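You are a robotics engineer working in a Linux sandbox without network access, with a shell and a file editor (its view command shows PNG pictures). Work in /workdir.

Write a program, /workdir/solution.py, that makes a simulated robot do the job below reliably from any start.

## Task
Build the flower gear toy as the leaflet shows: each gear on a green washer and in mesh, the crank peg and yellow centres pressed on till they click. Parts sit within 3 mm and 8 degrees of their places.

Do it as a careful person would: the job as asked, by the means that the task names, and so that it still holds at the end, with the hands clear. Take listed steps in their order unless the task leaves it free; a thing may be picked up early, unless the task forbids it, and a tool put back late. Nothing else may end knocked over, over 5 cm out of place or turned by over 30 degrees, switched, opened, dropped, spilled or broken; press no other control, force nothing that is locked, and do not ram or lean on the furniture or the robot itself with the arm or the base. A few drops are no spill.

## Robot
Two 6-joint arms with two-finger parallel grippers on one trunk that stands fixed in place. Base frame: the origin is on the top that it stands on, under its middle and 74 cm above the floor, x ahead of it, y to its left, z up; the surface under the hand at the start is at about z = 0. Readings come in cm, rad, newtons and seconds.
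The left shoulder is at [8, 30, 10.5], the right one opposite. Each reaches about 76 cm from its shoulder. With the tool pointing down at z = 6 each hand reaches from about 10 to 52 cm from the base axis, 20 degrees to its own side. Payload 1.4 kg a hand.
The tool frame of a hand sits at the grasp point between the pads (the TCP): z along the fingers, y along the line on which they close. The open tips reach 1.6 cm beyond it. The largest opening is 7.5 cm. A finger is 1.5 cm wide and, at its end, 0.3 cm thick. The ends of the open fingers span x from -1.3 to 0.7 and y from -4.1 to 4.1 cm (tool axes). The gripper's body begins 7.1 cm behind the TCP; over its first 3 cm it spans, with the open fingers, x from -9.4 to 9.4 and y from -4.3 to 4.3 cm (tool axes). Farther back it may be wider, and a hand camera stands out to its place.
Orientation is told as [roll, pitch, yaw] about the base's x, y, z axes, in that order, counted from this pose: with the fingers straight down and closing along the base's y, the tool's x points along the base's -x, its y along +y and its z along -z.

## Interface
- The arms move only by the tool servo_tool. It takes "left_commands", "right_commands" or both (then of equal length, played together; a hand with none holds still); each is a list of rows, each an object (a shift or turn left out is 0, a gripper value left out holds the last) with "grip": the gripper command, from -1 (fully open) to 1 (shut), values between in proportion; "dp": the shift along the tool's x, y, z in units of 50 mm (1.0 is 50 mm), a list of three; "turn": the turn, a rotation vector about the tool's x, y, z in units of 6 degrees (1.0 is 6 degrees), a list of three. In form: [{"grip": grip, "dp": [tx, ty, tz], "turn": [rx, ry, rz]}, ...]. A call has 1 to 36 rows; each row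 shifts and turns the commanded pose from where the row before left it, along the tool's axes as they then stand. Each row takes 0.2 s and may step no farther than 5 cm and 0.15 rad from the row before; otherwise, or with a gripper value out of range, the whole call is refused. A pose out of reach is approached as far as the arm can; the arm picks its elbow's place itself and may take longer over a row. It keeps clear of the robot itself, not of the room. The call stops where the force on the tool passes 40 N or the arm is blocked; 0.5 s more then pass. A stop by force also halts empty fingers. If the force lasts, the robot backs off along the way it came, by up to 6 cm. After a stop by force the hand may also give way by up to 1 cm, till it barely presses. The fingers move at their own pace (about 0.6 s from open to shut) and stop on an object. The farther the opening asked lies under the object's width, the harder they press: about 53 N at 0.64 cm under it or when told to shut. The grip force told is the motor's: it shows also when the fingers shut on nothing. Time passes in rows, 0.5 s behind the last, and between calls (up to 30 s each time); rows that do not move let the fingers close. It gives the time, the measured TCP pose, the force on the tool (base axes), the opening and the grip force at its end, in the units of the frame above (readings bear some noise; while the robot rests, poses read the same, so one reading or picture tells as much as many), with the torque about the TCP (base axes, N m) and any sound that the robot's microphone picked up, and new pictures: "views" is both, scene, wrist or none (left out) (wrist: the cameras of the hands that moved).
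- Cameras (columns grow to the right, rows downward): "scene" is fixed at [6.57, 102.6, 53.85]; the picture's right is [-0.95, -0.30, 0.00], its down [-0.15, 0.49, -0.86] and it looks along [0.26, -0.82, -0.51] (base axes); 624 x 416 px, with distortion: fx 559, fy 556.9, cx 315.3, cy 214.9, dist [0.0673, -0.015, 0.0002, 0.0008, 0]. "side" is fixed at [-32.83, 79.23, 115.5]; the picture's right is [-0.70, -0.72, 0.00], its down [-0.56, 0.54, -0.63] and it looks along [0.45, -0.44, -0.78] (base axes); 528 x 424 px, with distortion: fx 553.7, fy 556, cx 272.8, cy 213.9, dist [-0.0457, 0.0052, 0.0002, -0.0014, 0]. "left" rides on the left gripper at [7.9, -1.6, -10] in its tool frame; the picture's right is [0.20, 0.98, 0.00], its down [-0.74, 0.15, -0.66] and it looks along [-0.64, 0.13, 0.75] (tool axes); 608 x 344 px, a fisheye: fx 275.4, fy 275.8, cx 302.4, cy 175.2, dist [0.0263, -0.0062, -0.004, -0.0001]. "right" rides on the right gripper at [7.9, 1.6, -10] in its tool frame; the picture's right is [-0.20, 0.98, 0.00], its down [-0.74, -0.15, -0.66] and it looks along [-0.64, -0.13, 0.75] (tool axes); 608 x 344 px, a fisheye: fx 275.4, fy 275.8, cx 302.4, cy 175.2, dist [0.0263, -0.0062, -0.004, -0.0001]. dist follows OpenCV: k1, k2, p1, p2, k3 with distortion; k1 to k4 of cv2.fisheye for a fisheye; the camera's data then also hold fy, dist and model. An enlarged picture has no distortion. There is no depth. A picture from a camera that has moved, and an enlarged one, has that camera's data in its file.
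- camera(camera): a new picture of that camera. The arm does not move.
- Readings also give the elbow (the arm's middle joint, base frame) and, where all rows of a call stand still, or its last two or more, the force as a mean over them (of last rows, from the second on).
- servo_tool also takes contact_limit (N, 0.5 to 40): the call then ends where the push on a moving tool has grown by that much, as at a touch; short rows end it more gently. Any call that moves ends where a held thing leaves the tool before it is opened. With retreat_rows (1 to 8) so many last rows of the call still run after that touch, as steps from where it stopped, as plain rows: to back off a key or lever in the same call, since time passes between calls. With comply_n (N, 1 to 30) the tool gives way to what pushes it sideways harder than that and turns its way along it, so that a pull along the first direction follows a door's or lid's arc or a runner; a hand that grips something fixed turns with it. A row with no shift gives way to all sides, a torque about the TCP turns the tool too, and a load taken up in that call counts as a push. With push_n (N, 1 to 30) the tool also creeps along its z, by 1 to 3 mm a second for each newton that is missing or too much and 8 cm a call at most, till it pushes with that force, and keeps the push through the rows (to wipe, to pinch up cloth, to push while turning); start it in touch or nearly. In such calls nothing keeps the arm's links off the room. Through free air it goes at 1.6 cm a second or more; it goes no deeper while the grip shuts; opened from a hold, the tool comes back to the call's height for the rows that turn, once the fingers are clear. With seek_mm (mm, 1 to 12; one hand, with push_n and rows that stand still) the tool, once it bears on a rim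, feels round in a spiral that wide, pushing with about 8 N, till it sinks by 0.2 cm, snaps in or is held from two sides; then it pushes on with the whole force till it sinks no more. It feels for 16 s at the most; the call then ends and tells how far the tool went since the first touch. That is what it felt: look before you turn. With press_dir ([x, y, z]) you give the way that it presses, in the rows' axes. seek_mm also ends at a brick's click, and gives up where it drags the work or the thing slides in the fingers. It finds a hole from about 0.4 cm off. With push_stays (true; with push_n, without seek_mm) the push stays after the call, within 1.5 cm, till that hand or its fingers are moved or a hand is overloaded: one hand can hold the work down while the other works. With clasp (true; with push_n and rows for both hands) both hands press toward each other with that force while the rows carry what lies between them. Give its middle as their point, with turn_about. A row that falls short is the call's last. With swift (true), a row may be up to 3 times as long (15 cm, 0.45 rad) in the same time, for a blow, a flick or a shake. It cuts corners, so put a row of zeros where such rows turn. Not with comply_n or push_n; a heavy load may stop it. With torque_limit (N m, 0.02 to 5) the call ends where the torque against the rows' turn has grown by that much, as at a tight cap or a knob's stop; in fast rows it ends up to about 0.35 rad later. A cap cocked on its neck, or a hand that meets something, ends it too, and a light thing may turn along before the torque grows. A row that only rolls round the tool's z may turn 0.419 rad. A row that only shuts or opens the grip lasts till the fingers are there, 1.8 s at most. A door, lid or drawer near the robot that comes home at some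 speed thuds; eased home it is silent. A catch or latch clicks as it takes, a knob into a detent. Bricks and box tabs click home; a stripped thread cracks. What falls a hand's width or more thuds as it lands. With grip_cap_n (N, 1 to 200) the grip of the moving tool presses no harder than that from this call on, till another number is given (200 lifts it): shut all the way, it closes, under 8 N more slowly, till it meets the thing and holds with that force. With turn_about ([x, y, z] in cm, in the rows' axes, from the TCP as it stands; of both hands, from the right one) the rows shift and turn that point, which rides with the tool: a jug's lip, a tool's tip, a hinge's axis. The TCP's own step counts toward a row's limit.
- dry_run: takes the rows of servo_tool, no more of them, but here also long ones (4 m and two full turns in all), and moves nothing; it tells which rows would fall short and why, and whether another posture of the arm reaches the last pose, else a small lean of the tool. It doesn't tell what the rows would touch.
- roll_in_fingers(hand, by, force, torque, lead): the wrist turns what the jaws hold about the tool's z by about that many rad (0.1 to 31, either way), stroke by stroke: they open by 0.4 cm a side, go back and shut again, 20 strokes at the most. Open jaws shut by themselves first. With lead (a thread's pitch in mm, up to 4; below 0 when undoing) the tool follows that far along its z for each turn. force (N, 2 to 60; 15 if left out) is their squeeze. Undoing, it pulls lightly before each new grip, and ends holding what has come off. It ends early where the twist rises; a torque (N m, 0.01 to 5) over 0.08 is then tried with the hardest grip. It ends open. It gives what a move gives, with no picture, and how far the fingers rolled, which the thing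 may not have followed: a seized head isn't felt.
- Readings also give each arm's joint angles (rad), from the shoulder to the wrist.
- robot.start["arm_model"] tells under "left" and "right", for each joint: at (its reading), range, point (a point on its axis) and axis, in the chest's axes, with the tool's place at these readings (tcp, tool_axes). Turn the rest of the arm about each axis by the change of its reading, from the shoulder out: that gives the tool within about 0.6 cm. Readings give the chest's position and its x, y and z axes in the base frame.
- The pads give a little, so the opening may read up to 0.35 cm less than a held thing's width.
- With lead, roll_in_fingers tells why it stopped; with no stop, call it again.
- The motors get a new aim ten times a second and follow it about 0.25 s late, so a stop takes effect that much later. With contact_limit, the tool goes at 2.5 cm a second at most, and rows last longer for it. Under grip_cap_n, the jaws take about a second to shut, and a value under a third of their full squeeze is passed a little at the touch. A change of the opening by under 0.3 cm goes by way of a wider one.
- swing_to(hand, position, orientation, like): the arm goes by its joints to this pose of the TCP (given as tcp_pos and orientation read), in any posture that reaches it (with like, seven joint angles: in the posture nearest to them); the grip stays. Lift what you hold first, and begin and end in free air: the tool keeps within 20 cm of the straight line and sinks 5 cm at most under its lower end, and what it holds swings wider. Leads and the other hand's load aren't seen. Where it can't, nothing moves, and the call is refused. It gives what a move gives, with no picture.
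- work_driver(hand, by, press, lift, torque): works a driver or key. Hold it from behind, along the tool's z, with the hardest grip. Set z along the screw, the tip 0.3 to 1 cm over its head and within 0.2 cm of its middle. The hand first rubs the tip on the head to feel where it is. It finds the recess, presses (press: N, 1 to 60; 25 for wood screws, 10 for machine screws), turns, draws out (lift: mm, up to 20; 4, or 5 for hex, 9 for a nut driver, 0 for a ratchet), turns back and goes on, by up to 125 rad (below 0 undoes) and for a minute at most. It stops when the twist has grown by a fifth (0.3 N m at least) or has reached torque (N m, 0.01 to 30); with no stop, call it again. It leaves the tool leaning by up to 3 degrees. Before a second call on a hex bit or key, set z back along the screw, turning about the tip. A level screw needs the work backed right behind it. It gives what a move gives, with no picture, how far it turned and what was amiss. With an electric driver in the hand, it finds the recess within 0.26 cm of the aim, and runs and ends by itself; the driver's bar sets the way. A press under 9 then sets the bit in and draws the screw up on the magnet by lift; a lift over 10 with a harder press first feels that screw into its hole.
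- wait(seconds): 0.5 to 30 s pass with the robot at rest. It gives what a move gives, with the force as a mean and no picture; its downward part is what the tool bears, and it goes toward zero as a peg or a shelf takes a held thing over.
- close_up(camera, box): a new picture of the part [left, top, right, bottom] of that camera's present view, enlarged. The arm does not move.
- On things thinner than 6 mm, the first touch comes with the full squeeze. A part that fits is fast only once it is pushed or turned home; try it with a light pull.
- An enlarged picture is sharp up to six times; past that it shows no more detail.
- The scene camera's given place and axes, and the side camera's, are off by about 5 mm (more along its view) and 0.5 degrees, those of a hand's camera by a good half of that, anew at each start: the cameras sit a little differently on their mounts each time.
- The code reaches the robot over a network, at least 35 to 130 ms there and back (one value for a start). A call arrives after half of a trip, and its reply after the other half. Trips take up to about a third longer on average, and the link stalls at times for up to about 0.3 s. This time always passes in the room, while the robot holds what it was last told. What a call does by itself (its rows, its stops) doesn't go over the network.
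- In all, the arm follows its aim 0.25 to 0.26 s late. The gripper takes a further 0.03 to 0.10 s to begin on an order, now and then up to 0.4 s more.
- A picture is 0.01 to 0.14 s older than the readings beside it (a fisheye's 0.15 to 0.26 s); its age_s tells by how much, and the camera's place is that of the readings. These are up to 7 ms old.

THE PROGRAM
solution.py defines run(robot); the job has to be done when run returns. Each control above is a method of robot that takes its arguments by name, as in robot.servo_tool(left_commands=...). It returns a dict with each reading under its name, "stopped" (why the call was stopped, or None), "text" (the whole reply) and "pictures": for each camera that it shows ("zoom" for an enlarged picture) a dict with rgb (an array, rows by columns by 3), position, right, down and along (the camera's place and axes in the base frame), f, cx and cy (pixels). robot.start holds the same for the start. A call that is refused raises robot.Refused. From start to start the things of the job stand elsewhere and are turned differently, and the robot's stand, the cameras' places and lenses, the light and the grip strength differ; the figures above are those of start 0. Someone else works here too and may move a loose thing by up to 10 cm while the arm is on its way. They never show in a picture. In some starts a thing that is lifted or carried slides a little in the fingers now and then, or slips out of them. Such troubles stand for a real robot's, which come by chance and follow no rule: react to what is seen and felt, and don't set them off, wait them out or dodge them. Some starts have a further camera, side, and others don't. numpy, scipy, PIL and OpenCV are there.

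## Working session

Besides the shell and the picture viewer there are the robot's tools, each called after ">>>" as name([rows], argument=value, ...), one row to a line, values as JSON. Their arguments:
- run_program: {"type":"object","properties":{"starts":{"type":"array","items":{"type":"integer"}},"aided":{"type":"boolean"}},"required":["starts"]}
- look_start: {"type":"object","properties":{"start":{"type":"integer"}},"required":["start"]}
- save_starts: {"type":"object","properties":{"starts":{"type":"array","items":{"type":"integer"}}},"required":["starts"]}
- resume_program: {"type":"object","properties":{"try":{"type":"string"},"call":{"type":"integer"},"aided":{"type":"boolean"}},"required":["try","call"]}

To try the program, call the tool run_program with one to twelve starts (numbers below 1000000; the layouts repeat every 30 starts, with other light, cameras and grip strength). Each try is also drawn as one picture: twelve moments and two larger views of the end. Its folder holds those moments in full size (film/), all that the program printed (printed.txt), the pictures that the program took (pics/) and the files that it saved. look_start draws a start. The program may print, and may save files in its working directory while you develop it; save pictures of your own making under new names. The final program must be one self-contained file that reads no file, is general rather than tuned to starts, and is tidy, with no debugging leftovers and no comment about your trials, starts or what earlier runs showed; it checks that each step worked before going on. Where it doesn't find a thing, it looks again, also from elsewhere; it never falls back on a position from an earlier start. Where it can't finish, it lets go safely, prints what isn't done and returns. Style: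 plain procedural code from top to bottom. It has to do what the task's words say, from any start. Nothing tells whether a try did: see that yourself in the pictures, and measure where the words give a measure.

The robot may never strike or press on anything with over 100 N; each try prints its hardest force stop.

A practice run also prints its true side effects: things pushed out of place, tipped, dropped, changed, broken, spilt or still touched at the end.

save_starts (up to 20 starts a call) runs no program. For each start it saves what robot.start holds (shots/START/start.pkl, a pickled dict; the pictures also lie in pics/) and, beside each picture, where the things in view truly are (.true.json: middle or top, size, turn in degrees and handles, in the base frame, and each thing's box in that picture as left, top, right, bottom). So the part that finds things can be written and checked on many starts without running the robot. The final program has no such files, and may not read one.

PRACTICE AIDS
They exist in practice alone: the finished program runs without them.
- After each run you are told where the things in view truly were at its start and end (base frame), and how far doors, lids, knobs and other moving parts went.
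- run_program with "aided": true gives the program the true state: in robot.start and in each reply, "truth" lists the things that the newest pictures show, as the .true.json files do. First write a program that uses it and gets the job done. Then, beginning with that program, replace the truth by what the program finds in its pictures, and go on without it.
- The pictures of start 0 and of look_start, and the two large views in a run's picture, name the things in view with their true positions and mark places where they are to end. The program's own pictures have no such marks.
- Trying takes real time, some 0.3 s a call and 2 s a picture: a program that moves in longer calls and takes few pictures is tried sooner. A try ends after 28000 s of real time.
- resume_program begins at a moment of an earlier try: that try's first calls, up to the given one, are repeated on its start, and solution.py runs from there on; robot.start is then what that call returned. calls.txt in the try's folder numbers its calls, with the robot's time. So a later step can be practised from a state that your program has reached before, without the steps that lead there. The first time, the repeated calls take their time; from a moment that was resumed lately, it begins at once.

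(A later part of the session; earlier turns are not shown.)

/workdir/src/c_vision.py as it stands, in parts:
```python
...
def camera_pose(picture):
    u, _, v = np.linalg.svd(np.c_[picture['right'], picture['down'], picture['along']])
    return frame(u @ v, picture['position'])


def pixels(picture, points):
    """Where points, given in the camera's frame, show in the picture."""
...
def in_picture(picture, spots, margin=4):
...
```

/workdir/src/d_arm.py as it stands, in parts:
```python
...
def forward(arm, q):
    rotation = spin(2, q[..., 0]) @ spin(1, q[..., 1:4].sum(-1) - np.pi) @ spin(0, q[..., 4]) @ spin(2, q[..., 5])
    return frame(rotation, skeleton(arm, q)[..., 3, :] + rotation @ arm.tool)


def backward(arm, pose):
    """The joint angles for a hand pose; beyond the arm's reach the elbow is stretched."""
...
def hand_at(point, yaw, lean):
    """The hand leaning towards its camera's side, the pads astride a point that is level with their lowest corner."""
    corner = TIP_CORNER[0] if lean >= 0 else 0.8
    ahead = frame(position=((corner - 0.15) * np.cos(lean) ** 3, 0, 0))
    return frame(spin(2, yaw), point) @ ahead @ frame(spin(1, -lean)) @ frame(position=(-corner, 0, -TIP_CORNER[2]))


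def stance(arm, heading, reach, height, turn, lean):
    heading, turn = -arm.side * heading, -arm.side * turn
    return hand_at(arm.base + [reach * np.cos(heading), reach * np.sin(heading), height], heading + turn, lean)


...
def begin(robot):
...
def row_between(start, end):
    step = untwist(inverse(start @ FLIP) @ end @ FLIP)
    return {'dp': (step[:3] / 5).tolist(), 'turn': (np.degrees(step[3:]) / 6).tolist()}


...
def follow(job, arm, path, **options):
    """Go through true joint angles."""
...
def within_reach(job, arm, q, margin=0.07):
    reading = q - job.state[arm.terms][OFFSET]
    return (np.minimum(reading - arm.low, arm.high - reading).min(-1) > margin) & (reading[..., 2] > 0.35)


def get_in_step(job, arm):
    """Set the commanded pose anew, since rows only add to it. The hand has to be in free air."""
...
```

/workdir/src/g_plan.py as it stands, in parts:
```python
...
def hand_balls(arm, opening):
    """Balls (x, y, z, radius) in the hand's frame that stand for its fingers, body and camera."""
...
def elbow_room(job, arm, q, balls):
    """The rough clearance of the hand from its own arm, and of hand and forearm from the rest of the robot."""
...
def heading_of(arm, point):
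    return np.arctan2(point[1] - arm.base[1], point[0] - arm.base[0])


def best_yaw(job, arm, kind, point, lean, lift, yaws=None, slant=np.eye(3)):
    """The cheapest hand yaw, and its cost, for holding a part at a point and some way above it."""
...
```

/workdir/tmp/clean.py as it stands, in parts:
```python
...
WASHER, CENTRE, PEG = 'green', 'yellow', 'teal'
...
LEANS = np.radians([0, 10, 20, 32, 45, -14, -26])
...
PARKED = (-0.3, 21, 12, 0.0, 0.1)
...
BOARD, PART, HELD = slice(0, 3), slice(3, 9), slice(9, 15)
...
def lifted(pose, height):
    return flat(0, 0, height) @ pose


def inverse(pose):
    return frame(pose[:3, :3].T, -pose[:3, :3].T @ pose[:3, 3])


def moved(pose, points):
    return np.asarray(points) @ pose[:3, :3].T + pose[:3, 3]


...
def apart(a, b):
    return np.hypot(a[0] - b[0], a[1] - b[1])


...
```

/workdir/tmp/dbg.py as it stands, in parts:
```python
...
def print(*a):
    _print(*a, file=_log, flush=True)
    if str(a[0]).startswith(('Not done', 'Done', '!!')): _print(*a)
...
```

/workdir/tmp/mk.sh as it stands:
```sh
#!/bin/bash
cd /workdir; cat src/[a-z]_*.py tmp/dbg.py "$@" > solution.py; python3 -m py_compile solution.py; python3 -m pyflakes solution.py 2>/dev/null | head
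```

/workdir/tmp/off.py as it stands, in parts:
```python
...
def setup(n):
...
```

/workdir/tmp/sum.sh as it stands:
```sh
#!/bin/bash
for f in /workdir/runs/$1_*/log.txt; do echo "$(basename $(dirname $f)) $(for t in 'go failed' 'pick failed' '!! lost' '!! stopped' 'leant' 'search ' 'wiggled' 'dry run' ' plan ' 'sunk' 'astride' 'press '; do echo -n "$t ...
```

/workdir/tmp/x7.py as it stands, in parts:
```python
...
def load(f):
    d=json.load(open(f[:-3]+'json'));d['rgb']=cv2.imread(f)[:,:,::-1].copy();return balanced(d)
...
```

```bash
cd /workdir; tmp/sum.sh 035; grep -v -E '^      \.|route|board|dry run' runs/035_start70/log.txt | grep -E 'plan|placed|search|located green loose|!' | cut -c1-150 | sed -n 1,70p
```

```text
035_start70 go failed:3 pick failed:0 !! lost:0 !! stopped:0 leant:0 search :52 wiggled:0 dry run:9  plan :30 sunk:4 astride:6 press :0  Not done, still to be put on: 1 x green washer, 1 x red gear, 1 x blue gear, 1 x pink gear, 1 x orange gear, 1 x purple gear, 1 x crank peg, 5 x yellow centre
035_start71 go failed:0 pick failed:0 !! lost:0 !! stopped:0 leant:0 search :0 wiggled:6 dry run:0  plan :32 sunk:21 astride:18 press :1  Done: the toy is built.
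035_start72 go failed:0 pick failed:0 !! lost:0 !! stopped:0 leant:0 search :0 wiggled:0 dry run:0  plan :34 sunk:24 astride:17 press :2  Done: the toy is built.
035_start73 go failed:0 pick failed:0 !! lost:0 !! stopped:0 leant:0 search :0 wiggled:1 dry run:0  plan :32 sunk:16 astride:18 press :1  Done: the toy is built.
035_start74 go failed:1 pick failed:0 !! lost:0 !! stopped:0 leant:0 search :0 wiggled:8 dry run:0  plan :34 sunk:19 astride:22 press :1  Done: the toy is built.
035_start75 go failed:1 pick failed:0 !! lost:0 !! stopped:0 leant:0 search :0 wiggled:0 dry run:0  plan :34 sunk:19 astride:16 press :2  Done: the toy is built.
035_start76 go failed:0 pick failed:0 !! lost:0 !! stopped:0 leant:0 search :0 wiggled:0 dry run:0  plan :32 sunk:16 astride:16 press :1  Done: the toy is built.
035_start77 go failed:1 pick failed:0 !! lost:0 !! stopped:0 leant:0 search :5 wiggled:0 dry run:9  plan :36 sunk:16 astride:19 press :1  Done: the toy is built.
035_start78 go failed:3 pick failed:0 !! lost:0 !! stopped:0 leant:0 search :0 wiggled:1 dry run:0  plan :38 sunk:19 astride:18 press :1  Done: the toy is built.
035_start79 go failed:2 pick failed:0 !! lost:0 !! stopped:0 leant:0 search :8 wiggled:0 dry run:12  plan :36 sunk:19 astride:19 press :1  Done: the toy is built.
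035_start80 go failed:0 pick failed:0 !! lost:0 !! stopped:0 leant:0 search :0 wiggled:11 dry run:0  plan :33 sunk:22 astride:23 press :1  Done: the toy is built.
035_start81 go failed:0 pick failed:0 !! lost:0 !! stopped:0 leant:0 search :0 wiggled:0 dry run:0  plan :32 sunk:17 astride:18 press :1  Done: the toy is built.
   plan green [8.73 2.96] left 1.9 lean 0 yaw 21 None
   plan green [8.7  3.04] left 1.6 lean 0 yaw 21 None
   located green loose 0.8 [-0.12 -0.06  0.  ]
== placed green 95s -0.07 turn 1.1 true None
   plan green [  9.28 -15.74] right 2.3 lean 0 yaw -23 None
   plan green [  9.07 -15.84] right 1.9 lean 0 yaw -24 None
   located green loose 0.04 [-0.78  1.98 -0.11]
   plan green [  9.07 -15.84] left 3.6 lean 0 yaw 104 None
   plan green [  1.64 -17.52] right 4.9 lean -26 yaw 44 [ 39. -30.   0.]
   plan green [  1.61 -17.44] right 4.6 lean -26 yaw 44 [ 39. -30.   0.]
   located green loose 0.83 [ 0.06  0.06 -0.05]
   located green loose 0.84 [-0.06 -0.    0.  ]
   plan green [ 18.73 -17.93] right 1.5 lean 0 yaw -16 None
   plan green [ 18.78 -17.9 ] right 1.1 lean 0 yaw -16 None
   located green loose 0.84 [0.06 0.06 0.  ]
== placed green 219s -0.06 turn 0.6 true None
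   plan green [ 13.43 -24.88] right 5.6 lean -26 yaw -26 [ 33. -42.   0.]
   plan green [ 13.33 -24.89] right 5.2 lean -26 yaw -26 [ 33. -42.   0.]
   located green loose 0.85 [0.06 0.   0.  ]
   plan green [  7.96 -25.68] right inf lean 11 yaw 0 None
   plan green [  7.96 -25.68] right inf lean 11 yaw 0 None
   plan green [  7.96 -25.68] right inf lean 11 yaw 0 None
   plan green [ 38.97 -29.86] right 1.5 lean 0 yaw -14 None
   plan green [ 38.86 -29.97] right 1.1 lean 0 yaw -18 None
   located green loose 0.84 [ 0.06 -0.    0.06]
== placed green 301s -0.16 turn 2.2 true None
   plan green [ 32.98 -41.88] right 1.6 lean 0 yaw -3 None
   plan green [ 33.03 -41.88] right 1.2 lean 0 yaw -3 None
   located green loose 0.84 [-0.06 -0.06 -0.05]
   located green loose 0.86 [-0.12  0.    0.  ]
== placed green 344s -0.13 turn 0.4 true None
   search green [ 16.07 -15.84   0.  ]
   search green [ 9.07 -8.84  0.  ]
   search green [  2.07 -15.84   0.  ]
   search green [  9.07 -22.84   0.  ]
! go failed right [  8.98 -22.96   8.9 ]
! go failed right [  9.01 -22.98   8.9 ]
! go failed right [  9.12 -22.99   8.9 ]
   search green [18. 28.  0.]
   search green [  4. -42.   0.]
   search green [ 4. 42.  0.]
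   search green [ 4. 14.  0.]
   search green [  4. -14.   0.]
   search green [  4. -28.   0.]
   search green [ 4. 28.  0.]
   search green [4. 0. 0.]
   search green [-10.  28.   0.]
   search green [32. 14.  0.]
   search green [46. 42.  0.]
   search green [32. 28.  0.]
   search green [ 32. -14.   0.]
   search green [-10. -14.   0.]
   search green [-10.  14.   0.]
   search green [ 18. -14.   0.]
   plan green [  7.96 -25.68] right inf lean 11 yaw 0 None
   plan green [  7.96 -25.68] right inf lean 11 yaw 0 None
   plan green [  7.96 -25.68] right inf lean 11 yaw 0 None
   plan green [  7.96 -25.68] right inf lean 11 yaw 0 None
   plan green [  7.96 -25.68] right inf lean 11 yaw 0 None
   plan green [  7.96 -25.68] right inf lean 11 yaw 0 None
   search green [18. 28.  0.]
   search green [  4. -42.   0.]
   search green [ 4. 42.  0.]
   search green [ 4. 14.  0.]
   search green [  4. -14.   0.]
   search green [  4. -28.   0.]
   search green [ 4. 28.  0.]
   search green [4. 0. 0.]
   search green [-10.  28.   0.]
   search green [32. 14.  0.]
```

View /workdir/runs/035_start70/film.png

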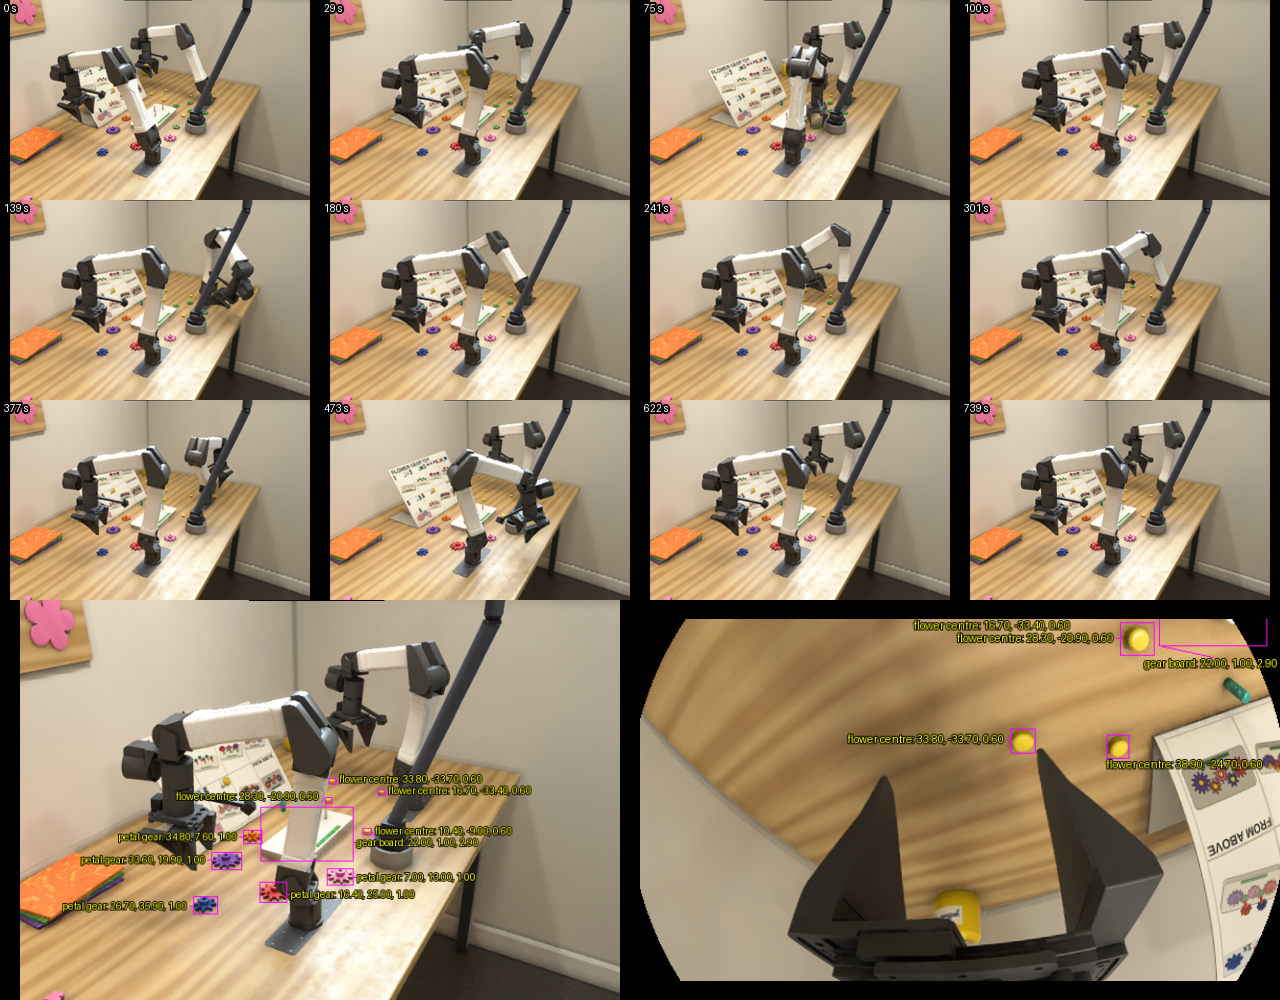

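```bash
cd /workdir/tmp; cat > t2.py <<'E'
from off import *
job=setup(10);job.loose=[];job.state[BOARD]=[35,0,-1.57]
kind=WASHER
ys=np.arange(-48,49,2.)
print('    '+''.join('%d'%(abs(y)//10) if y%10==0 else ' ' for y in ys))
for x in np.arange(22,-13,-2.):
    row=''
    for y in ys:
        p=np.array([x,y,0.])
        c=[min(best_yaw(job,arm,kind,p,lean,2.3)[0] for lean in LEANS) for arm in job.arms]
        inside=min(apart(p,a.base) for a in job.arms)<4.5 or apart(p,(0,0))<7
        row+= 'O' if inside else '#' if min(c)==np.inf else '.' if min(c)<1 else str(min(int(min(c)),9))
    print('%3d '%x+row,flush=True)
E
time python3 t2.py; ls ../runs/035_start70/pics | wc -l;  grep -n -B12 'plan green \[  7.96' ../runs/035_start70/log.txt | head -40 | cut -c1-150
```

```text
        4    3    2    1    0    1    2    3    4    
 22 .................................................
 20 .................................................
 18 .................................................
 16 .................................................
 14 .......1121...........................1211.......
 12 .....24567641.......................14676542.....
 10 ....258#OOO#652...................256#OOO#852....
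  8 ...26##OOOOO##62........1........26##OOOOO##62...
  6 ...38##OOOOO##83......1OOO1......38##OOOOO##83...
  4 ...26##OOOOO##62.....1OOOOO1.....26##OOOOO##62...
  2 ....24##OOO#842......OOOOOOO......248#OOO##42....
  0 .....14##76552.......OOOOOOO.......15567##41.....
 -2 ......23221..........OOOOOOO..........12232......
 -4 .....................2OOOOO2.....................
 -6 .....................14OOO41.....................
 -8 ......................25852......................
-10 .......................131.......................
-12 ........................1........................
224
207-      . 252s c106 r lag [-5 -6 -7  6 -1  3] w 3.16 F [ 0. -1. -2.]  
208-   route 2 [3.29 4.55] 3.29 [0.92 9.42] 0.92
209-      . 257s c108 r lag [ -4  13 -15  14   5   8] w 3.16 F [-3.  2. -0.]  
210-   located green held 0.55 [0.   0.06 0.  ]
211-  #32 sight green len 7.0 share 0.57 noise 0.00 d [ 0.21 -0.23 -1.27] [-0.93 -0.73  0.36]
212-   held green [ 0.29  0.09 -0.01] [ 0.03 -0.76 54.67]
213-      . 259s c110 r lag [  5  10  10 -12   9   7] w 3.16 F [ 1. -0.  0.]  
214-      . 260s c111 r lag [  4  21  19 -33  10   7] w 3.16 F [ 3. -1.  6.]  
215-   touch 0.21 0.5 0.11
216-      . 262s c112 r lag [  5  12   9 -12   8   7] w 3.16 F [ 1. -1.  2.]  
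217-      . 263s c113 r lag [  3  10  10 -16   3   4] w 5.04 F [ 0. -0.  2.]  
218-      . 264s c114 r lag [  0 -21  -9  10   0   1] w 5.03 F [ 0.  0. -2.]  
219:   plan green [  7.96 -25.68] right inf lean 11 yaw 0 None
220:   plan green [  7.96 -25.68] right inf lean 11 yaw 0 None
221:   plan green [  7.96 -25.68] right inf lean 11 yaw 0 None
--
436-   route 2 [12.9  10.81] 9.7 [3.53 6.39] 3.53
437-      . 466s c223 r lag [  5  13 -21  -5   6 -10] w 7.48 F [-2.  1. -1.]  
438-   route 2 [10.24  9.13] 8.84 [6.12 2.53] 2.53
439-      . 473s c225 l lag [ 9 16 -1 -5  2 -9] w 7.51 F [ 0. -0.  1.]  
440-   board 0.14 0.11 [-0.5  -1.25  0.24]
441-   search green [ 18. -14.   0.]
442-   route 2 [ 9.02 10.11] 8.85 [2.94 6.12] 2.94
443-      . 481s c227 l lag [ -2  19 -13 -19  -9  -3] w 7.51 F [-1. -0. -1.]  
444-   route 2 [10.51  4.97] 4.97 [6.3  2.37] 2.37
445-      . 484s c229 r lag [ 8 -3  0  8  0 -1] w 7.48 F [-0. -1. -0.]  
446-   board 0.42 0.39 [0.   0.25 0.  ]
447-  #56 sight board len 64.4 share 0.55 noise 0.00 d [0.2  0.16 0.71] [0.07 0.1  0.14]
448:   plan green [  7.96 -25.68] right inf lean 11 yaw 0 None
449:   plan green [  7.96 -25.68] right inf lean 11 yaw 0 None
450:   plan green [  7.96 -25.68] right inf lean 11 yaw 0 None
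451:   plan green [  7.96 -25.68] right inf lean 11 yaw 0 None
452:   plan green [  7.96 -25.68] right inf lean 11 yaw 0 None
453:   plan green [  7.96 -25.68] right inf lean 11 yaw 0 None
--
528-   route 2 [13.11 10.81] 9.69 [3.45 6.38] 3.45
529-      . 590s c271 r lag [ -1   9 -11  -7   5   0] w 7.48 F [-2. -0. -2.]  
530-   route 2 [10.22  9.13] 8.84 [6.01 2.56] 2.56
531-      . 598s c273 l lag [  1   6  14 -14   4  -3] w 7.51 F [ 0. -0.  1.]  
532-   board 0.14 0.11 [ 0.   -1.    0.24]
real	4m0.518s
user	3m57.318s
sys	0m0.218s
```

```bash
cd /workdir/tmp; cat > t3.py <<'E'
from tr import *
import json
best=[]
for f in sorted(glob.glob('/workdir/runs/035_start70/pics/*_[lr]*.json')):
    p=json.load(open(f));n=int(f.split('/')[-1].split('_')[0])
    if n<60: continue
    p['rgb']=np.zeros((344,608,3));p.setdefault('f',p.get('fx'))
    c=moved(inverse(camera_pose(p)),[8.1,-25.7,.5]);u=pixels(p,c)
    if c[2]>0 and in_picture(p,u,15): best.append((np.linalg.norm(c),f,u))
best.sort(key=lambda b:b[0]);ims=[]
for d,f,u in best[:12:2]:
    im=cv2.imread(f.replace('.json','.png'));print(round(d),f[-14:],u.round())
    x=int(np.clip(u[0]-100,0,408));y=int(np.clip(u[1]-100,0,144));ims.append(cv2.resize(im[y:y+200,x:x+200],(400,400),interpolation=cv2.INTER_CUBIC))
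while len(ims)<6: ims.append(ims[0]*0)
cv2.imwrite('a.png',np.vstack([np.hstack(ims[:3]),np.hstack(ims[3:6])]))
E
python3 t3.py
```

```text
15 060_right.json [145.  27.]
17 130_right.json [289.  62.]
19 201_right.json [256.  55.]
52 /366_left.json [513. 217.]
52 /262_left.json [513. 217.]
54 /229_left.json [243. 265.]
```

View /workdir/tmp/a.png

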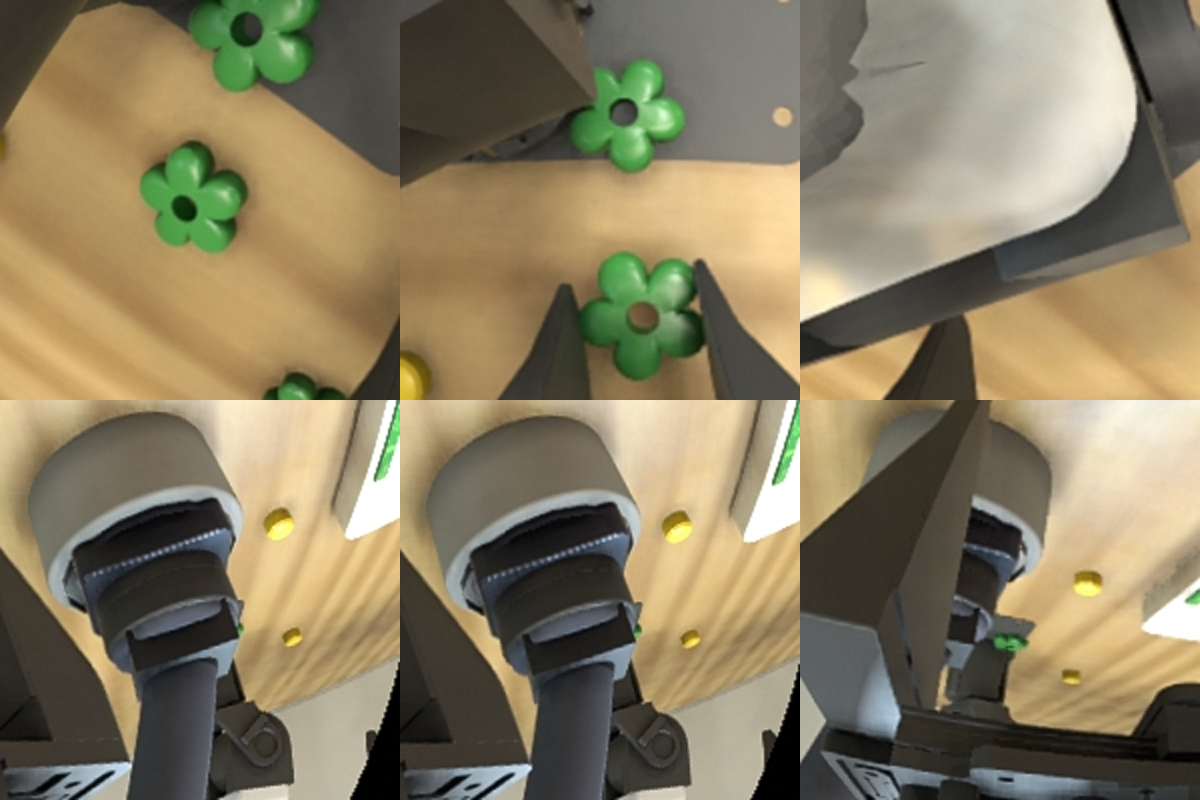

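```bash
cd /workdir; python3 - <<'E'
import glob,re
n=0
for f in sorted(glob.glob('runs/0[23]*/log.txt')):
    if int(f[5:8])<25: continue
    L=open(f).read().splitlines();n+=1;out=[];last=None;placed=0
    for i,l in enumerate(L):
        if l.startswith('== placed'): placed+=1
        m=re.match(r'\s+plan (\w+) \[(.*?)\]',l)
        if m: last=(m[1],m[2])
        m=re.match(r'\s+located (\w+) loose (\S+) \[(.*)\]',l)
        if m and (float(m[2])<0.4): out.append((placed,m[1],' '.join(last[1].split()),m[2]))
    print(f[5:-8],out[:3])
print(n)
E
```

```text
025_start17 []
025_start19 []
025_start36 [(6, 'pink', '45.66 26.59', '0.01')]
025_start38 []
025_start4 []
025_start40 [(0, 'green', '8.7 3.08', '0.03')]
025_start41 []
025_start7 []
026_start19 []
026_start38 []
026_start40 []
026_start42 []
026_start43 []
026_start44 []
026_start45 [(0, 'green', '15.08 -4.22', '0.06')]
026_start46 [(14, 'yellow', '24.83 -14.84', '0.05')]
027_start48 []
027_start50 []
027_start51 [(5, 'purple', '50.42 35.89', '0.09')]
027_start52 []
027_start53 []
027_start55 []
027_start56 []
027_start57 []
027_start58 [(0, 'green', '15.85 15.5', '0.04')]
027_start59 []
030_start51 [(2, 'green', '18.24 -8.91', '0.03')]
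030_start56 [(0, 'green', '41.79 -15.36', '0.04')]
030_start61 [(3, 'green', '33.12 -17.29', '0.02')]
030_start62 [(0, 'green', '47.57 18.69', '0.05')]
030_start66 []
030_start68 []
031_start0 [(1, 'green', '43.11 6.33', '0.02')]
031_start10 []
031_start13 [(0, 'green', '44.11 1.81', '0.03')]
031_start2 []
031_start20 []
031_start5 []
032_start0 []
032_start10 []
032_start13 []
032_start2 []
032_start20 []
032_start5 []
033_start0 []
033_start13 [(0, 'green', '44.22 1.85', '0.03')]
033_start2 [(13, 'yellow', '39.76 -9.81', '0.03')]
033_start20 []
034_start1 [(8, 'red', '45.79 53.35', '0.02')]
034_start12 []
034_start20 [(10, 'blue', '4.44 14.29', '0.04')]
034_start8 []
035_start70 [(1, 'green', '9.07 -15.84', '0.04')]
035_start71 []
035_start72 []
035_start73 []
035_start74 []
035_start75 []
035_start76 []
035_start77 []
035_start78 []
035_start79 []
035_start80 []
035_start81 []
64
```

```bash
cd /workdir/tmp; cat > probe.py <<'E'

def run(robot):
    import re
    job = begin(robot)
    for arm in job.arms:
        get_in_step(job, arm)
        follow(job, arm, [backward(arm, stance(arm, *PARKED))], pace=4, opening=4.5, rest=3)
    left, right = job.arms
    def test(arm, th, lean, yaw):
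        radii = np.arange(11, 3.4, -0.5)
        pts = [right.base + [r * np.cos(th), r * np.sin(th), 0.15] for r in radii]
        poses = np.array([hand_at(p, (heading_of(arm, p) + yaw), lean) for p in pts])
        qs = backward(arm, poses)
        ok = within_reach(job, arm, qs, 0.05)
        if not ok[0]: return 'kin'
        up = backward(arm, lifted(poses[0], 8))
        lead = [*np.linspace(arm.aim, up, 9), *np.linspace(up, qs[0], 3)[1:2]]
        P = [*forward(arm, np.array(lead)), *poses]
        t = robot.dry_run(**{arm.name + '_commands': [row_between(a, b) for a, b in zip(P, P[1:])]})['text']
        mine = elbow_room(job, arm, qs, hand_balls(arm, 4.5))
        if t.startswith('every'): return 'all(%.1f)' % mine[-1]
        rows = [int(x) for x in re.findall(r'\d+', t.split('(')[0])]
        late = [r - 10 for r in rows if r >= 10]
        if not late: return 'lead'
        k = late[0]
        return '%.1f%s(%.1f)%s' % (radii[k], 'b' if 'body' in t else 'k' if not ok[k] else '?', mine[k], '*' if rows[0] < 10 else '')
    for th in (90, 60, 30, 0, -30, 135, 180):
        for lean in (20, 32, 45, 60):
            print('far', th, lean, [test(left, np.radians(th), np.radians(lean), np.radians(y)) for y in (-40, -20, 0, 20, 40)])
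    for th in (60, 0, -90):
        for lean in (-26, -36, -45, -55):
            print('near', th, lean, [test(right, np.radians(th), np.radians(lean), np.radians(y)) for y in (-60, -30, 0, 30, 60)])
        for lean in (20, 32, 45):
            print('near', th, lean, [test(right, np.radians(th), np.radians(lean), np.radians(y)) for y in (-110, -90, 90, 110)])
E
./mk.sh tmp/probe.py
```

```text
(no output)
```

>>> run_program(starts=[70], aided=true)

```text
start 70: the program ran to its end; ended at 19 s after 176 calls; force stops 0; side effects: none; picture: runs/036_start70/film.png
truly, at the start (base frame, cm): gear board middle [22.0, 1.0, 2.9], turned -90.0 degrees; leaf washer middle [13.7, -24.9, 0.5], turned -7.0 degrees; petal gear middle [16.4, 25.0, 1.0], turned 72.0 degrees; leaf washer middle [8.8, 2.9, 0.5], turned -80.0 degrees; petal gear middle [26.7, 35.9, 1.0], turned -14.0 degrees; leaf washer middle [1.7, -17.6, 0.5], turned -155.0 degrees; petal gear middle [7.0, 13.0, 1.0], turned -164.0 degrees; leaf washer middle [9.2, -15.9, 0.5], turned 147.0 degrees; petal gear middle [34.8, 7.6, 1.0], turned 104.0 degrees; leaf washer middle [19.0, -17.9, 0.5], turned 8.0 degrees; petal gear middle [33.6, 19.9, 1.0], turned 14.0 degrees; flower centre middle [16.7, -33.4, 0.6], turned -128.0 degrees; flower centre middle [28.3, -20.9, 0.6], turned 16.0 degrees; flower centre middle [33.8, -33.7, 0.6], turned -87.0 degrees; flower centre middle [38.9, -24.7, 0.6], turned 116.0 degrees; flower centre middle [10.4, -9.0, 0.6], turned 55.0 degrees
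truly, at the end (base frame, cm): gear board middle [22.0, 1.0, 2.9], turned -90.0 degrees; leaf washer middle [13.7, -24.9, 0.5], turned -7.0 degrees; petal gear middle [16.4, 25.0, 1.0], turned 72.0 degrees; leaf washer middle [8.8, 2.9, 0.5], turned -80.0 degrees; petal gear middle [26.7, 35.9, 1.0], turned -14.0 degrees; leaf washer middle [1.7, -17.6, 0.5], turned -155.0 degrees; petal gear middle [7.0, 13.0, 1.0], turned -164.0 degrees; leaf washer middle [9.2, -15.9, 0.5], turned 147.0 degrees; petal gear middle [34.8, 7.6, 1.0], turned 104.0 degrees; leaf washer middle [19.0, -17.9, 0.5], turned 8.0 degrees; petal gear middle [33.6, 19.9, 1.0], turned 14.0 degrees; flower centre middle [16.7, -33.4, 0.6], turned -128.0 degrees; flower centre middle [28.3, -20.9, 0.6], turned 16.0 degrees; flower centre middle [33.8, -33.7, 0.6], turned -87.0 degrees; flower centre middle [38.9, -24.7, 0.6], turned 116.0 degrees; flower centre middle [10.4, -9.0, 0.6], turned 55.0 degrees
```

```bash
cd /workdir; cat runs/036_start70/log.txt | cut -c1-150; tmp/mk.sh
```

```text
      . 4s c0 l lag [ -2  -6   8 -12   9  -1] w 4.48 F [ 2. -0.  1.]  
      . 7s c0 r lag [  2  -7   5 -10  -9   1] w 4.51 F [ 2. -0.  1.]  
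far 90 20 ['11.0?(-3.1)*', '11.0?(-2.2)*', '11.0?(-2.1)*', '11.0?(-2.2)*', '11.0?(-3.1)*']
far 90 32 ['11.0b(-2.7)*', '11.0b(-1.9)*', '11.0b(-1.1)*', '11.0b(-1.9)*', '11.0b(-2.7)*']
far 90 45 ['11.0b(-2.3)*', '11.0b(-1.5)*', '11.0b(-1.4)*', '11.0b(-1.6)*', '11.0b(-2.3)*']
far 90 60 ['11.0b(-2.2)*', '11.0b(-1.5)*', '11.0b(-2.1)*', '11.0b(-2.3)*', '11.0b(-3.4)*']
far 60 20 ['11.0?(-2.5)*', '11.0b(-2.0)*', '11.0?(-3.1)*', '11.0?(-2.8)*', '11.0?(-2.6)*']
far 60 32 ['11.0b(-0.6)*', '11.0b(-1.4)*', '11.0b(-1.7)*', '11.0b(-1.9)*', '11.0?(-2.6)*']
far 60 45 ['11.0b(-0.3)*', '11.0b(-1.0)*', '11.0b(-1.6)*', '11.0b(-1.9)*', '11.0b(-2.8)*']
far 60 60 ['9.5b(-1.4)', '11.0b(-0.8)*', '11.0b(-1.3)*', '11.0b(-1.8)*', '11.0b(-2.7)*']
far 30 20 ['kin', '11.0?(-4.0)*', '11.0?(-2.1)*', '11.0?(-0.9)*', 'kin']
far 30 32 ['11.0?(-1.9)', '11.0?(-2.6)*', '11.0?(-2.1)', '11.0?(-0.8)', '11.0?(-2.5)*']
far 30 45 ['8.0b(-1.8)', '10.0?(-1.2)', '10.5b(-1.5)', '11.0b(-1.0)', '11.0?(-2.1)*']
far 30 60 ['7.5b(-0.4)', '8.5b(-0.2)', '10.0b(-0.2)', '11.0b(-1.5)', '11.0?(-2.3)*']
far 0 20 ['kin', 'kin', 'kin', 'kin', 'kin']
far 0 32 ['kin', 'kin', '11.0?(-4.7)*', 'kin', 'kin']
far 0 45 ['10.5?(-3.0)', '11.0?(-3.6)', '11.0?(-3.1)', '11.0?(-2.4)*', '11.0?(-5.1)*']
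far 0 60 ['7.5?(-2.0)', '9.5?(-1.8)', '11.0?(-1.5)', '11.0?(-2.3)*', '11.0?(-4.3)*']
far -30 20 ['kin', 'kin', 'kin', 'kin', 'kin']
far -30 32 ['kin', 'kin', 'kin', 'kin', 'kin']
far -30 45 ['kin', 'kin', '11.0?(-4.0)*', 'kin', 'kin']
far -30 60 ['11.0?(-5.1)', '11.0?(-3.9)*', '11.0?(-3.3)*', '11.0?(-6.4)*', '11.0?(-8.1)*']
far 135 20 ['11.0?(-1.6)*', '11.0?(-0.8)*', '11.0?(-0.1)*', '11.0?(-1.3)*', '11.0?(-0.9)*']
far 135 32 ['11.0?(-2.2)*', '11.0?(-0.6)*', '11.0?(0.1)*', '11.0?(0.2)*', '11.0?(-1.0)*']
far 135 45 ['11.0b(-2.0)', '11.0b(-1.0)', '11.0b(0.1)', '10.0b(-1.2)', '11.0b(-2.6)*']
far 135 60 ['11.0b(-3.3)', '11.0b(-1.2)', '11.0b(-2.4)*', '11.0b(-4.8)*', '11.0b(-6.6)*']
far 180 20 ['kin', 'kin', 'kin', 'kin', 'kin']
far 180 32 ['kin', 'kin', '11.0?(-1.8)*', 'kin', 'kin']
far 180 45 ['11.0?(-4.9)*', '11.0?(-1.4)*', '11.0?(-0.4)*', '11.0?(-2.1)*', '11.0?(-4.2)*']
far 180 60 ['11.0?(-4.1)*', '11.0?(-0.6)*', '11.0?(-1.1)*', '11.0?(-3.8)*', '11.0?(-5.9)*']
near 60 -26 ['7.0b(-1.3)', '8.0b(-1.7)', '11.0b(-0.4)', '11.0b(-1.4)*', '11.0b(-2.1)*']
near 60 -36 ['6.5b(-1.8)', '7.0?(-2.2)*', '11.0?(-0.5)*', '11.0?(-1.2)*', '11.0b(-2.1)*']
near 60 -45 ['4.0?(-4.2)*', '7.5?(-2.0)*', '11.0?(-0.5)*', '11.0?(-1.1)*', '11.0?(-4.5)*']
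near 60 -55 ['3.5?(-4.5)*', '6.5?(-2.4)*', '8.0?(-2.4)*', '11.0?(-1.0)*', '11.0?(-7.0)*']
near 60 20 ['kin', '11.0b(-2.1)*', '11.0b(-1.5)*', 'kin']
near 60 32 ['kin', 'kin', 'kin', 'kin']
near 60 45 ['kin', 'kin', 'kin', 'kin']
near 0 -26 ['6.5b(-1.7)', '6.5b(-0.9)', '10.0b(0.0)', '11.0b(0.3)', '10.0b(0.2)']
near 0 -36 ['5.5b(-2.7)', '6.0b(-1.4)', '7.5?(-0.6)*', '8.5b(-0.6)', '9.5b(0.2)']
near 0 -45 ['5.5?(-2.7)*', '5.0?(-2.3)*', '5.0?(-1.3)*', '7.0?(-0.7)*', '8.5?(-0.2)*']
near 0 -55 ['5.5?(-2.7)*', 'lead', 'lead', '5.5?(-1.7)*', '7.0?(-1.2)*']
near 0 20 ['kin', '11.0b(-0.2)*', '11.0b(-0.2)*', 'kin']
near 0 32 ['kin', 'kin', 'kin', 'kin']
near 0 45 ['kin', 'kin', 'kin', 'kin']
near -90 -26 ['11.0b(-3.0)*', '11.0b(-1.9)*', '11.0b(-0.8)*', '11.0b(-1.9)*', '11.0b(-3.0)*']
near -90 -36 ['11.0b(-2.9)*', '11.0?(-1.8)*', '11.0?(-0.8)*', '11.0b(-1.8)*', '11.0b(-2.9)*']
near -90 -45 ['11.0?(-2.8)*', '11.0?(-1.9)*', '11.0?(-0.9)*', '11.0?(-1.9)*', '11.0?(-2.8)*']
near -90 -55 ['11.0?(-2.8)*', '11.0?(-1.9)*', '11.0?(-0.9)*', '11.0?(-1.9)*', '5.5?(-4.1)*']
near -90 20 ['kin', '11.0b(-4.2)*', '11.0b(-4.2)*', 'kin']
near -90 32 ['kin', 'kin', 'kin', 'kin']
near -90 45 ['kin', 'kin', 'kin', 'kin']
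```

```bash
cd /workdir; grep -c "def test(arm" solution.py; for s in 71 74 80; do echo "== $s"; grep -E 'wiggled|placed|   down|sunk' runs/035_start$s/log.txt | grep -B3 -A3 wiggled | cut -c1-110 | head -40; done
```

```text
0
== 71
== placed green 252s -0.06 turn 0.8 true None
   sunk [-0.14  0.05  1.98] pin 2.54
   down 0.8750540388924253 [-0.14  0.06  1.94]
   wiggled 0 [ 0.06 -0.02  1.55]
   down -0.35 [-0.03  0.1   0.02]
== placed purple 297s -0.01 turn -1.0 true None
   sunk [ 0.1  -0.05  2.03] pin 2.54
   down 0.9254512484478856 [ 0.1  -0.06  2.01]
   wiggled 0 [ 0.11 -0.05  2.04]
   down 0.9374543118454182 [ 0.13 -0.03  2.  ]
   wiggled 1 [ 0.1  -0.05  1.95]
   down 0.8510740387986337 [ 0.1  -0.06  1.98]
   wiggled 2 [0.17 0.02 2.02]
   down 0.9178035448041775 [0.17 0.02 1.99]
   wiggled 3 [ 0.13 -0.12  1.95]
   down 0.8508965368250139 [ 0.09 -0.09  2.  ]
   sunk [-0.    0.1   1.18] pin 2.54
   down -0.35 [ 0.03  0.06 -0.  ]
== placed pink 382s -0.01 turn 1.5 true None
   sunk [0.04 0.21 1.97] pin 2.54
   down 0.8662694452048778 [0.05 0.21 1.93]
   wiggled 0 [0.06 0.12 1.47]
   down -0.35 [0.08 0.09 0.01]
== placed red 427s -0.04 turn -1.1 true None
   sunk [-0.04  0.11  1.43] pin 2.54
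== 74
== placed red 399s -0.04 turn -1.3 true None
   sunk [0.05 0.03 2.02] pin 2.54
   down 0.9230745959235667 [0.06 0.03 1.99]
   wiggled 0 [ 0.04 -0.04  2.05]
   down 0.9452001522951625 [ 0.04 -0.01  1.98]
   wiggled 1 [ 0.11 -0.03  1.99]
   down 0.8890689758374166 [ 0.07 -0.    2.  ]
   wiggled 2 [0.07 0.   2.01]
   down 0.909739080839103 [0.1  0.03 1.98]
   wiggled 3 [0.23 0.14 1.96]
   down 0.860822583249456 [0.17 0.09 1.98]
   sunk [ 0.21 -0.05  2.56] pin 2.54
   sunk [ 0.07 -0.1   1.96] pin 2.54
   down 0.8603566829970233 [ 0.07 -0.1   1.93]
   wiggled 0 [ 0.   -0.12  1.92]
   down 0.8195636466728877 [ 0.05 -0.09  1.95]
   wiggled 1 [ 0.22 -0.03  1.95]
   down 0.8524549996678172 [0.21 0.03 1.92]
   wiggled 2 [ 0.08 -0.08  1.94]
   down 0.8355911497226365 [ 0.09 -0.06  1.91]
   wiggled 3 [0.25 0.26 1.02]
   down -0.35 [ 0.14  0.17 -0.1 ]
== placed orange 582s -0.05 turn -0.1 true None
   sunk [-0.08 -0.01  1.43] pin 2.54
== 80
== placed purple 304s -0.06 turn 2.5 true None
   sunk [ 0.01 -0.04  2.  ] pin 2.54
   down 0.8995941329450372 [ 0.01 -0.04  2.  ]
   wiggled 0 [ 0.12 -0.06  2.02]
   down 0.9153815964855201 [ 0.11 -0.07  1.99]
   wiggled 1 [ 0.12 -0.04  1.97]
   down 0.8706296936864901 [0.07 0.   1.97]
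   wiggled 2 [0.03 0.14 1.01]
   down -0.35 [ 0.01  0.13 -0.03]
== placed pink 373s -0.06 turn -1.6 true None
   sunk [0.18 0.01 1.98] pin 2.54
   down 0.8847529638716973 [0.19 0.01 1.97]
   wiggled 0 [0.06 0.08 1.48]
   down -0.35 [0.12 0.05 0.03]
== placed red 421s -0.03 turn 0.5 true None
   sunk [0.08 0.09 1.98] pin 2.54
   down 0.8790368839285976 [0.08 0.11 1.95]
   wiggled 0 [0.07 0.21 1.99]
   down 0.8930126464017998 [0.06 0.2  1.96]
   wiggled 1 [0.12 0.19 1.98]
   down 0.880161963647557 [0.12 0.2  1.95]
   wiggled 2 [0.21 0.11 1.96]
   down 0.8615646584883376 [0.15 0.11 1.91]
   wiggled 3 [0.11 0.27 1.98]
   down 0.8760979866501857 [0.07 0.26 1.94]
   sunk [0.   0.1  1.98] pin 2.54
   down 0.8756538595796175 [-0.    0.11  1.93]
   wiggled 0 [0.01 0.23 1.95]
   down 0.8530656730925128 [0.01 0.24 1.92]
   wiggled 1 [0.11 0.11 1.99]
   down 0.8900069180695387 [0.11 0.1  1.97]
   wiggled 2 [0.06 0.01 1.19]
   down -0.35 [-0.03 -0.02  0.01]
== placed orange 544s -0.01 turn 3.1 true None
   sunk [-0.02  0.06  1.55] pin 2.54
```

```bash
cd /workdir; python3 - <<'E'
import glob,re,collections
# tries at the pin per placement, and the peg's result
for f in sorted(glob.glob('runs/035*/log.txt')):
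    k=0;out=[];snap=0
    for l in open(f):
        if l.startswith('   sunk'): k+=1
        if 'snap' in l: snap+=1
        if l.startswith('== placed'):
            p=l.split();out.append(p[2][0]+str(k)+('' if p[4]!='None' and float(p[4])<0.3 else '(%s)'%p[4]));k=0
    print(f[5:-8],' '.join(out),'snaps',snap)
E
grep -A14 'search ' runs/035_start77/log.txt | grep -E 'plan|search|!' | head -12; grep -E 'search|!' runs/035_start79/log.txt | head -12
```

```text
035_start70 g1 g1 g1 g1 snaps 0
035_start71 g1 g1 g1 g1 g1 p1 p2 r1 o1 b1 t1 y2 y4 y1 y1 y1 snaps 6
035_start72 g1 g1 g1 g1 g1 p1 p1 r1 o1 b1 t9 y1 y1 y1 y1 y1 snaps 6
035_start73 g1 g1 g1 g1 g1 p1 p1 r1 o1 b1 t1 y1 y1 y1 y1 y1 snaps 6
035_start74 g1 g1 g1 g1 g1 p1 p1 r1 o3 b1 t2 y1 y1 y1 y1 y1 snaps 6
035_start75 g1 g1 g1 g1 g1 p1 p1 r1 o1 b1 t1 y4 y1 y1 y1 y1 snaps 6
035_start76 g1 g1 g1 g1 g1 p1 p1 r1 o1 b1 t1 y1 y1 y1 y1 y1 snaps 6
035_start77 g1 g1 g1 g1 g1 p1 p1 r1 o1 b1 t1 y1 y1 y1 y1 y1 snaps 6
035_start78 g1 g1 g1 g1 g1 p1 p1 r1 o1 b1 t1 y1 y4 y1 y1 y1 snaps 6
035_start79 g1 g1 g1 g1 g1 p1 p1 r1 o1 b1 t1 y1 y4 y1 y1 y1 snaps 6
035_start80 g1 g1 g1 g1 g1 p2 p1 r1 o2 b1 t3 y3 y1 y1 y1 y1 snaps 6
035_start81 g1 g1 g1 g1 g1 p1 p1 r1 o1 b1 t1 y1 y1 y1 y2 y1 snaps 6
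   search blue [ 4. 42.  0.]
   search blue [ 4. 28.  0.]
   search blue [  4. -14.   0.]
   search blue [32. 70.  0.]
   search blue [18. 42.  0.]
   plan blue [27.   64.15] left 1.1 lean 0 yaw 0 None
   plan blue [27.28 64.58] left 1.1 lean 0 yaw 0 None
! go failed right [ -3.87 -21.96   3.5 ]
! go failed left [ -3.64 -21.35   3.64]
   search purple [46. 42.  0.]
   search purple [  4. -42.   0.]
   search purple [ 18. -14.   0.]
   search purple [ 4. 28.  0.]
   search purple [  4. -14.   0.]
   search purple [  4. -28.   0.]
   search purple [46. 14.  0.]
   search purple [18. 28.  0.]
```

```bash
cd /workdir; awk '/== placed blue/{f=1} f{print} /== placed teal/{exit}' runs/035_start72/log.txt | grep -E 'plan|held teal|sunk|stud|mount |over|mounted red|placed|touch|astride|press' | cut -c1-190
```

```text
== placed blue 418s -0.0 turn -0.7 true None
   plan teal [ 34.02 -21.  ] right 1.4 lean 10 yaw 0 None
   plan teal [ 33.99 -21.02] right 1.0 lean 10 yaw 0 None
   touch 0.11 0.5 0.05
   astride True [-0.04  0.01  0.11]
   held teal [ 0.08 -0.03  0.16] [ -0.07  -0.04 -18.15]
   mounted red [-0.03 -0.   -0.02] [-0.09  0.12  0.17]
  #83 stud [6.24 1.53 1.68 1.25 0.84 0.81 1.16 0.59 0.84 0.84 0.71 1.24] yaw - true None
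   mount teal 0.3 30
   held teal [ 0.08 -0.02  0.15] [ -0.05  -0.08 -18.18]
   mounted red [-0.01 -0.04 -0.01] [-0.36  0.15 -0.11]
   over True [ 0.04 -0.22 -0.32]
   sunk [0.07 0.23 0.61] pin 0.8
   held teal [ 0.01 -0.02  0.25] [ -0.17  -0.19 -17.88]
   mounted red [-0.03 -0.02 -0.  ] [-0.37  0.21  1.6 ]
   over True [0.02 0.03 0.07]
   sunk [-0.    0.04  0.54] pin 0.8
   held teal [-0.08 -0.    0.35] [ -0.24  -0.38 -17.79]
   mounted red [ 0.02 -0.   -0.  ] [-0.38  0.24  1.  ]
   over True [-0.01 -0.05 -0.08]
   sunk [0.05 0.22 0.87] pin 0.8
   mounted red [-0.05  0.03 -0.  ] [-0.13  0.24  0.35]
  #95 stud [5.65 1.61 1.69 1.25 0.84 0.8  1.12 0.64 0.88 0.82 0.76 1.27] yaw - true None
   mount teal 0.4 30
   held teal [-0.03 -0.    0.28] [ -0.15  -0.56 -18.49]
   mounted red [-0.04 -0.01 -0.  ] [-0.46  0.16 -0.08]
   over True [ 0.04 -0.18 -0.04]
   sunk [-0.04 -0.09  0.56] pin 0.8
   held teal [-0.1   0.01  0.38] [ -0.16  -0.84 -17.85]
   mounted red [-0.01 -0.01  0.  ] [-0.6  -0.68 -0.15]
   over True [-0.01 -0.17 -0.2 ]
   sunk [-0.14  0.11  0.84] pin 0.8
   held teal [-0.07 -0.01  0.33] [ -0.19  -0.78 -17.33]
   mounted red [-0.04 -0.01  0.  ] [-0.42  0.26 -2.17]
   over True [ 0.09  0.09 -0.23]
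   sunk [0.16 0.09 0.79] pin 0.8
   mounted red [-0.06  0.03 -0.  ] [-0.22  0.2   0.19]
  #107 stud [5.71 1.57 1.55 1.3  0.83 0.81 1.15 0.57 0.8  0.85 0.78 1.21] yaw - true None
   mount teal 0.3 30
   held teal [-0.04  0.    0.3 ] [ -0.21  -0.93 -17.37]
   mounted red [-0.04 -0.01  0.  ] [-0.33  0.14 -0.02]
   over True [ 0.03 -0.08  0.  ]
   sunk [0.04 0.25 0.78] pin 0.8
   held teal [-0.02 -0.    0.28] [ -0.14  -1.06 -17.06]
   mounted red [-0.03 -0.01  0.  ] [-0.41  0.3   1.64]
   over True [-0.08 -0.07 -0.11]
   sunk [-0.04 -0.11  0.6 ] pin 0.8
   held teal [-0.05  0.    0.38] [ -0.15  -1.09 -17.11]
   touch 0.18 0.5 0.1
   plan teal [20.92  0.06] left 0.4 lean 0 yaw 0 None
   plan teal [21.01  0.22] left 0.0 lean 0 yaw 0 None
   touch 0.08 0.5 0.06
   astride True [-0.03  0.03  0.08]
   held teal [0.11 0.03 0.12] [-0.13 -0.04 63.  ]
   mounted red [ 0.    0.06 -0.01] [ 0.02 -0.25 -5.5 ]
  #119 stud [7.53 1.44 1.4  0.93 0.89 0.71 0.93 0.6  1.06 1.32 0.94 1.55] yaw - true None
   mount teal 0.0 10
   held teal [0.11 0.02 0.09] [-0.27  0.06 63.21]
   mounted red [-0.02  0.06 -0.  ] [-0.15 -0.21 -0.09]
   over True [-0.1   0.04 -0.24]
   sunk [-0.03  0.04  0.11] pin 0.8
   press 1.0 [ 0.01  0.02 -0.22]
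== placed teal 570s -0.27 turn -2.7 true None
```

```bash
cd /workdir; python3 tmp/fin.py; python3 -m py_compile solution.py; grep -n -E "trace\(|open\(|pickle|truth|import |print\(" solution.py | cut -c1-130; grep -n '#' solution.py | cut -c1-135; md5sum solution.py; cp solution.py old/final_037.py
```

```text
unused attrs {None} 1758 lines
6:from contextlib import suppress
7:from itertools import islice
8:from types import SimpleNamespace
10:import cv2
11:import numpy as np
12:from scipy.spatial.transform import Rotation
369:        reach = 2.5 * np.sqrt(np.trace(doubt[:3, :3]) + size ** 2 * np.trace(doubt[3:, 3:]) / 2)
739:    if np.trace(expected(job, 'board', arm)[1][:3, :3]) < 0.5:
1738:        print('The board was not found.')
1742:            print(f'The {NAMES[place.kind]} could not be found or not be put on.')
1752:        print('Stopped early:', fault)
1758:    print('Not done, still to be put on: ' + ', '.join(missing) if missing else 'Done: the toy is built.')
14:# The toy. The board's frame lies on the table under its middle, with the green strip towards -y.
32:# For each part: its width between the pads, the opening that goes round it, and how high it is gripped.
39:# The leaflet's half width, height and backward lean, and the cells of the table's map.
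43:# Things that lie farther than this from the board are more likely other toys, and are tried last.
46:# Colours once the table's wood is balanced to WOOD: hue, its spread in degrees, least saturation.
51:# The robot.
67:# Hand poses as heading towards the middle, reach, height of the tips, turn towards the middle and lean.
71:# The estimator's state: the board, the part in view and the part in the hand; then for each arm four terms
72:# for every joint, the seat of its camera and the stand of its foot.
78:# ---------------------------------------------------------------- geometry
181:# ---------------------------------------------------------------- pictures
397:# ---------------------------------------------------------------- the arms
468:# ---------------------------------------------------------------- the estimator
581:# ---------------------------------------------------------------- motion
710:# ---------------------------------------------------------------- measuring with the hand cameras
865:# ---------------------------------------------------------------- what stands on the table
1013:# ---------------------------------------------------------------- planning
1257:# ---------------------------------------------------------------- handling a part
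1493:# ---------------------------------------------------------------- the job
b6197d8e184344abd76dba8fb9d35e13  solution.py
```

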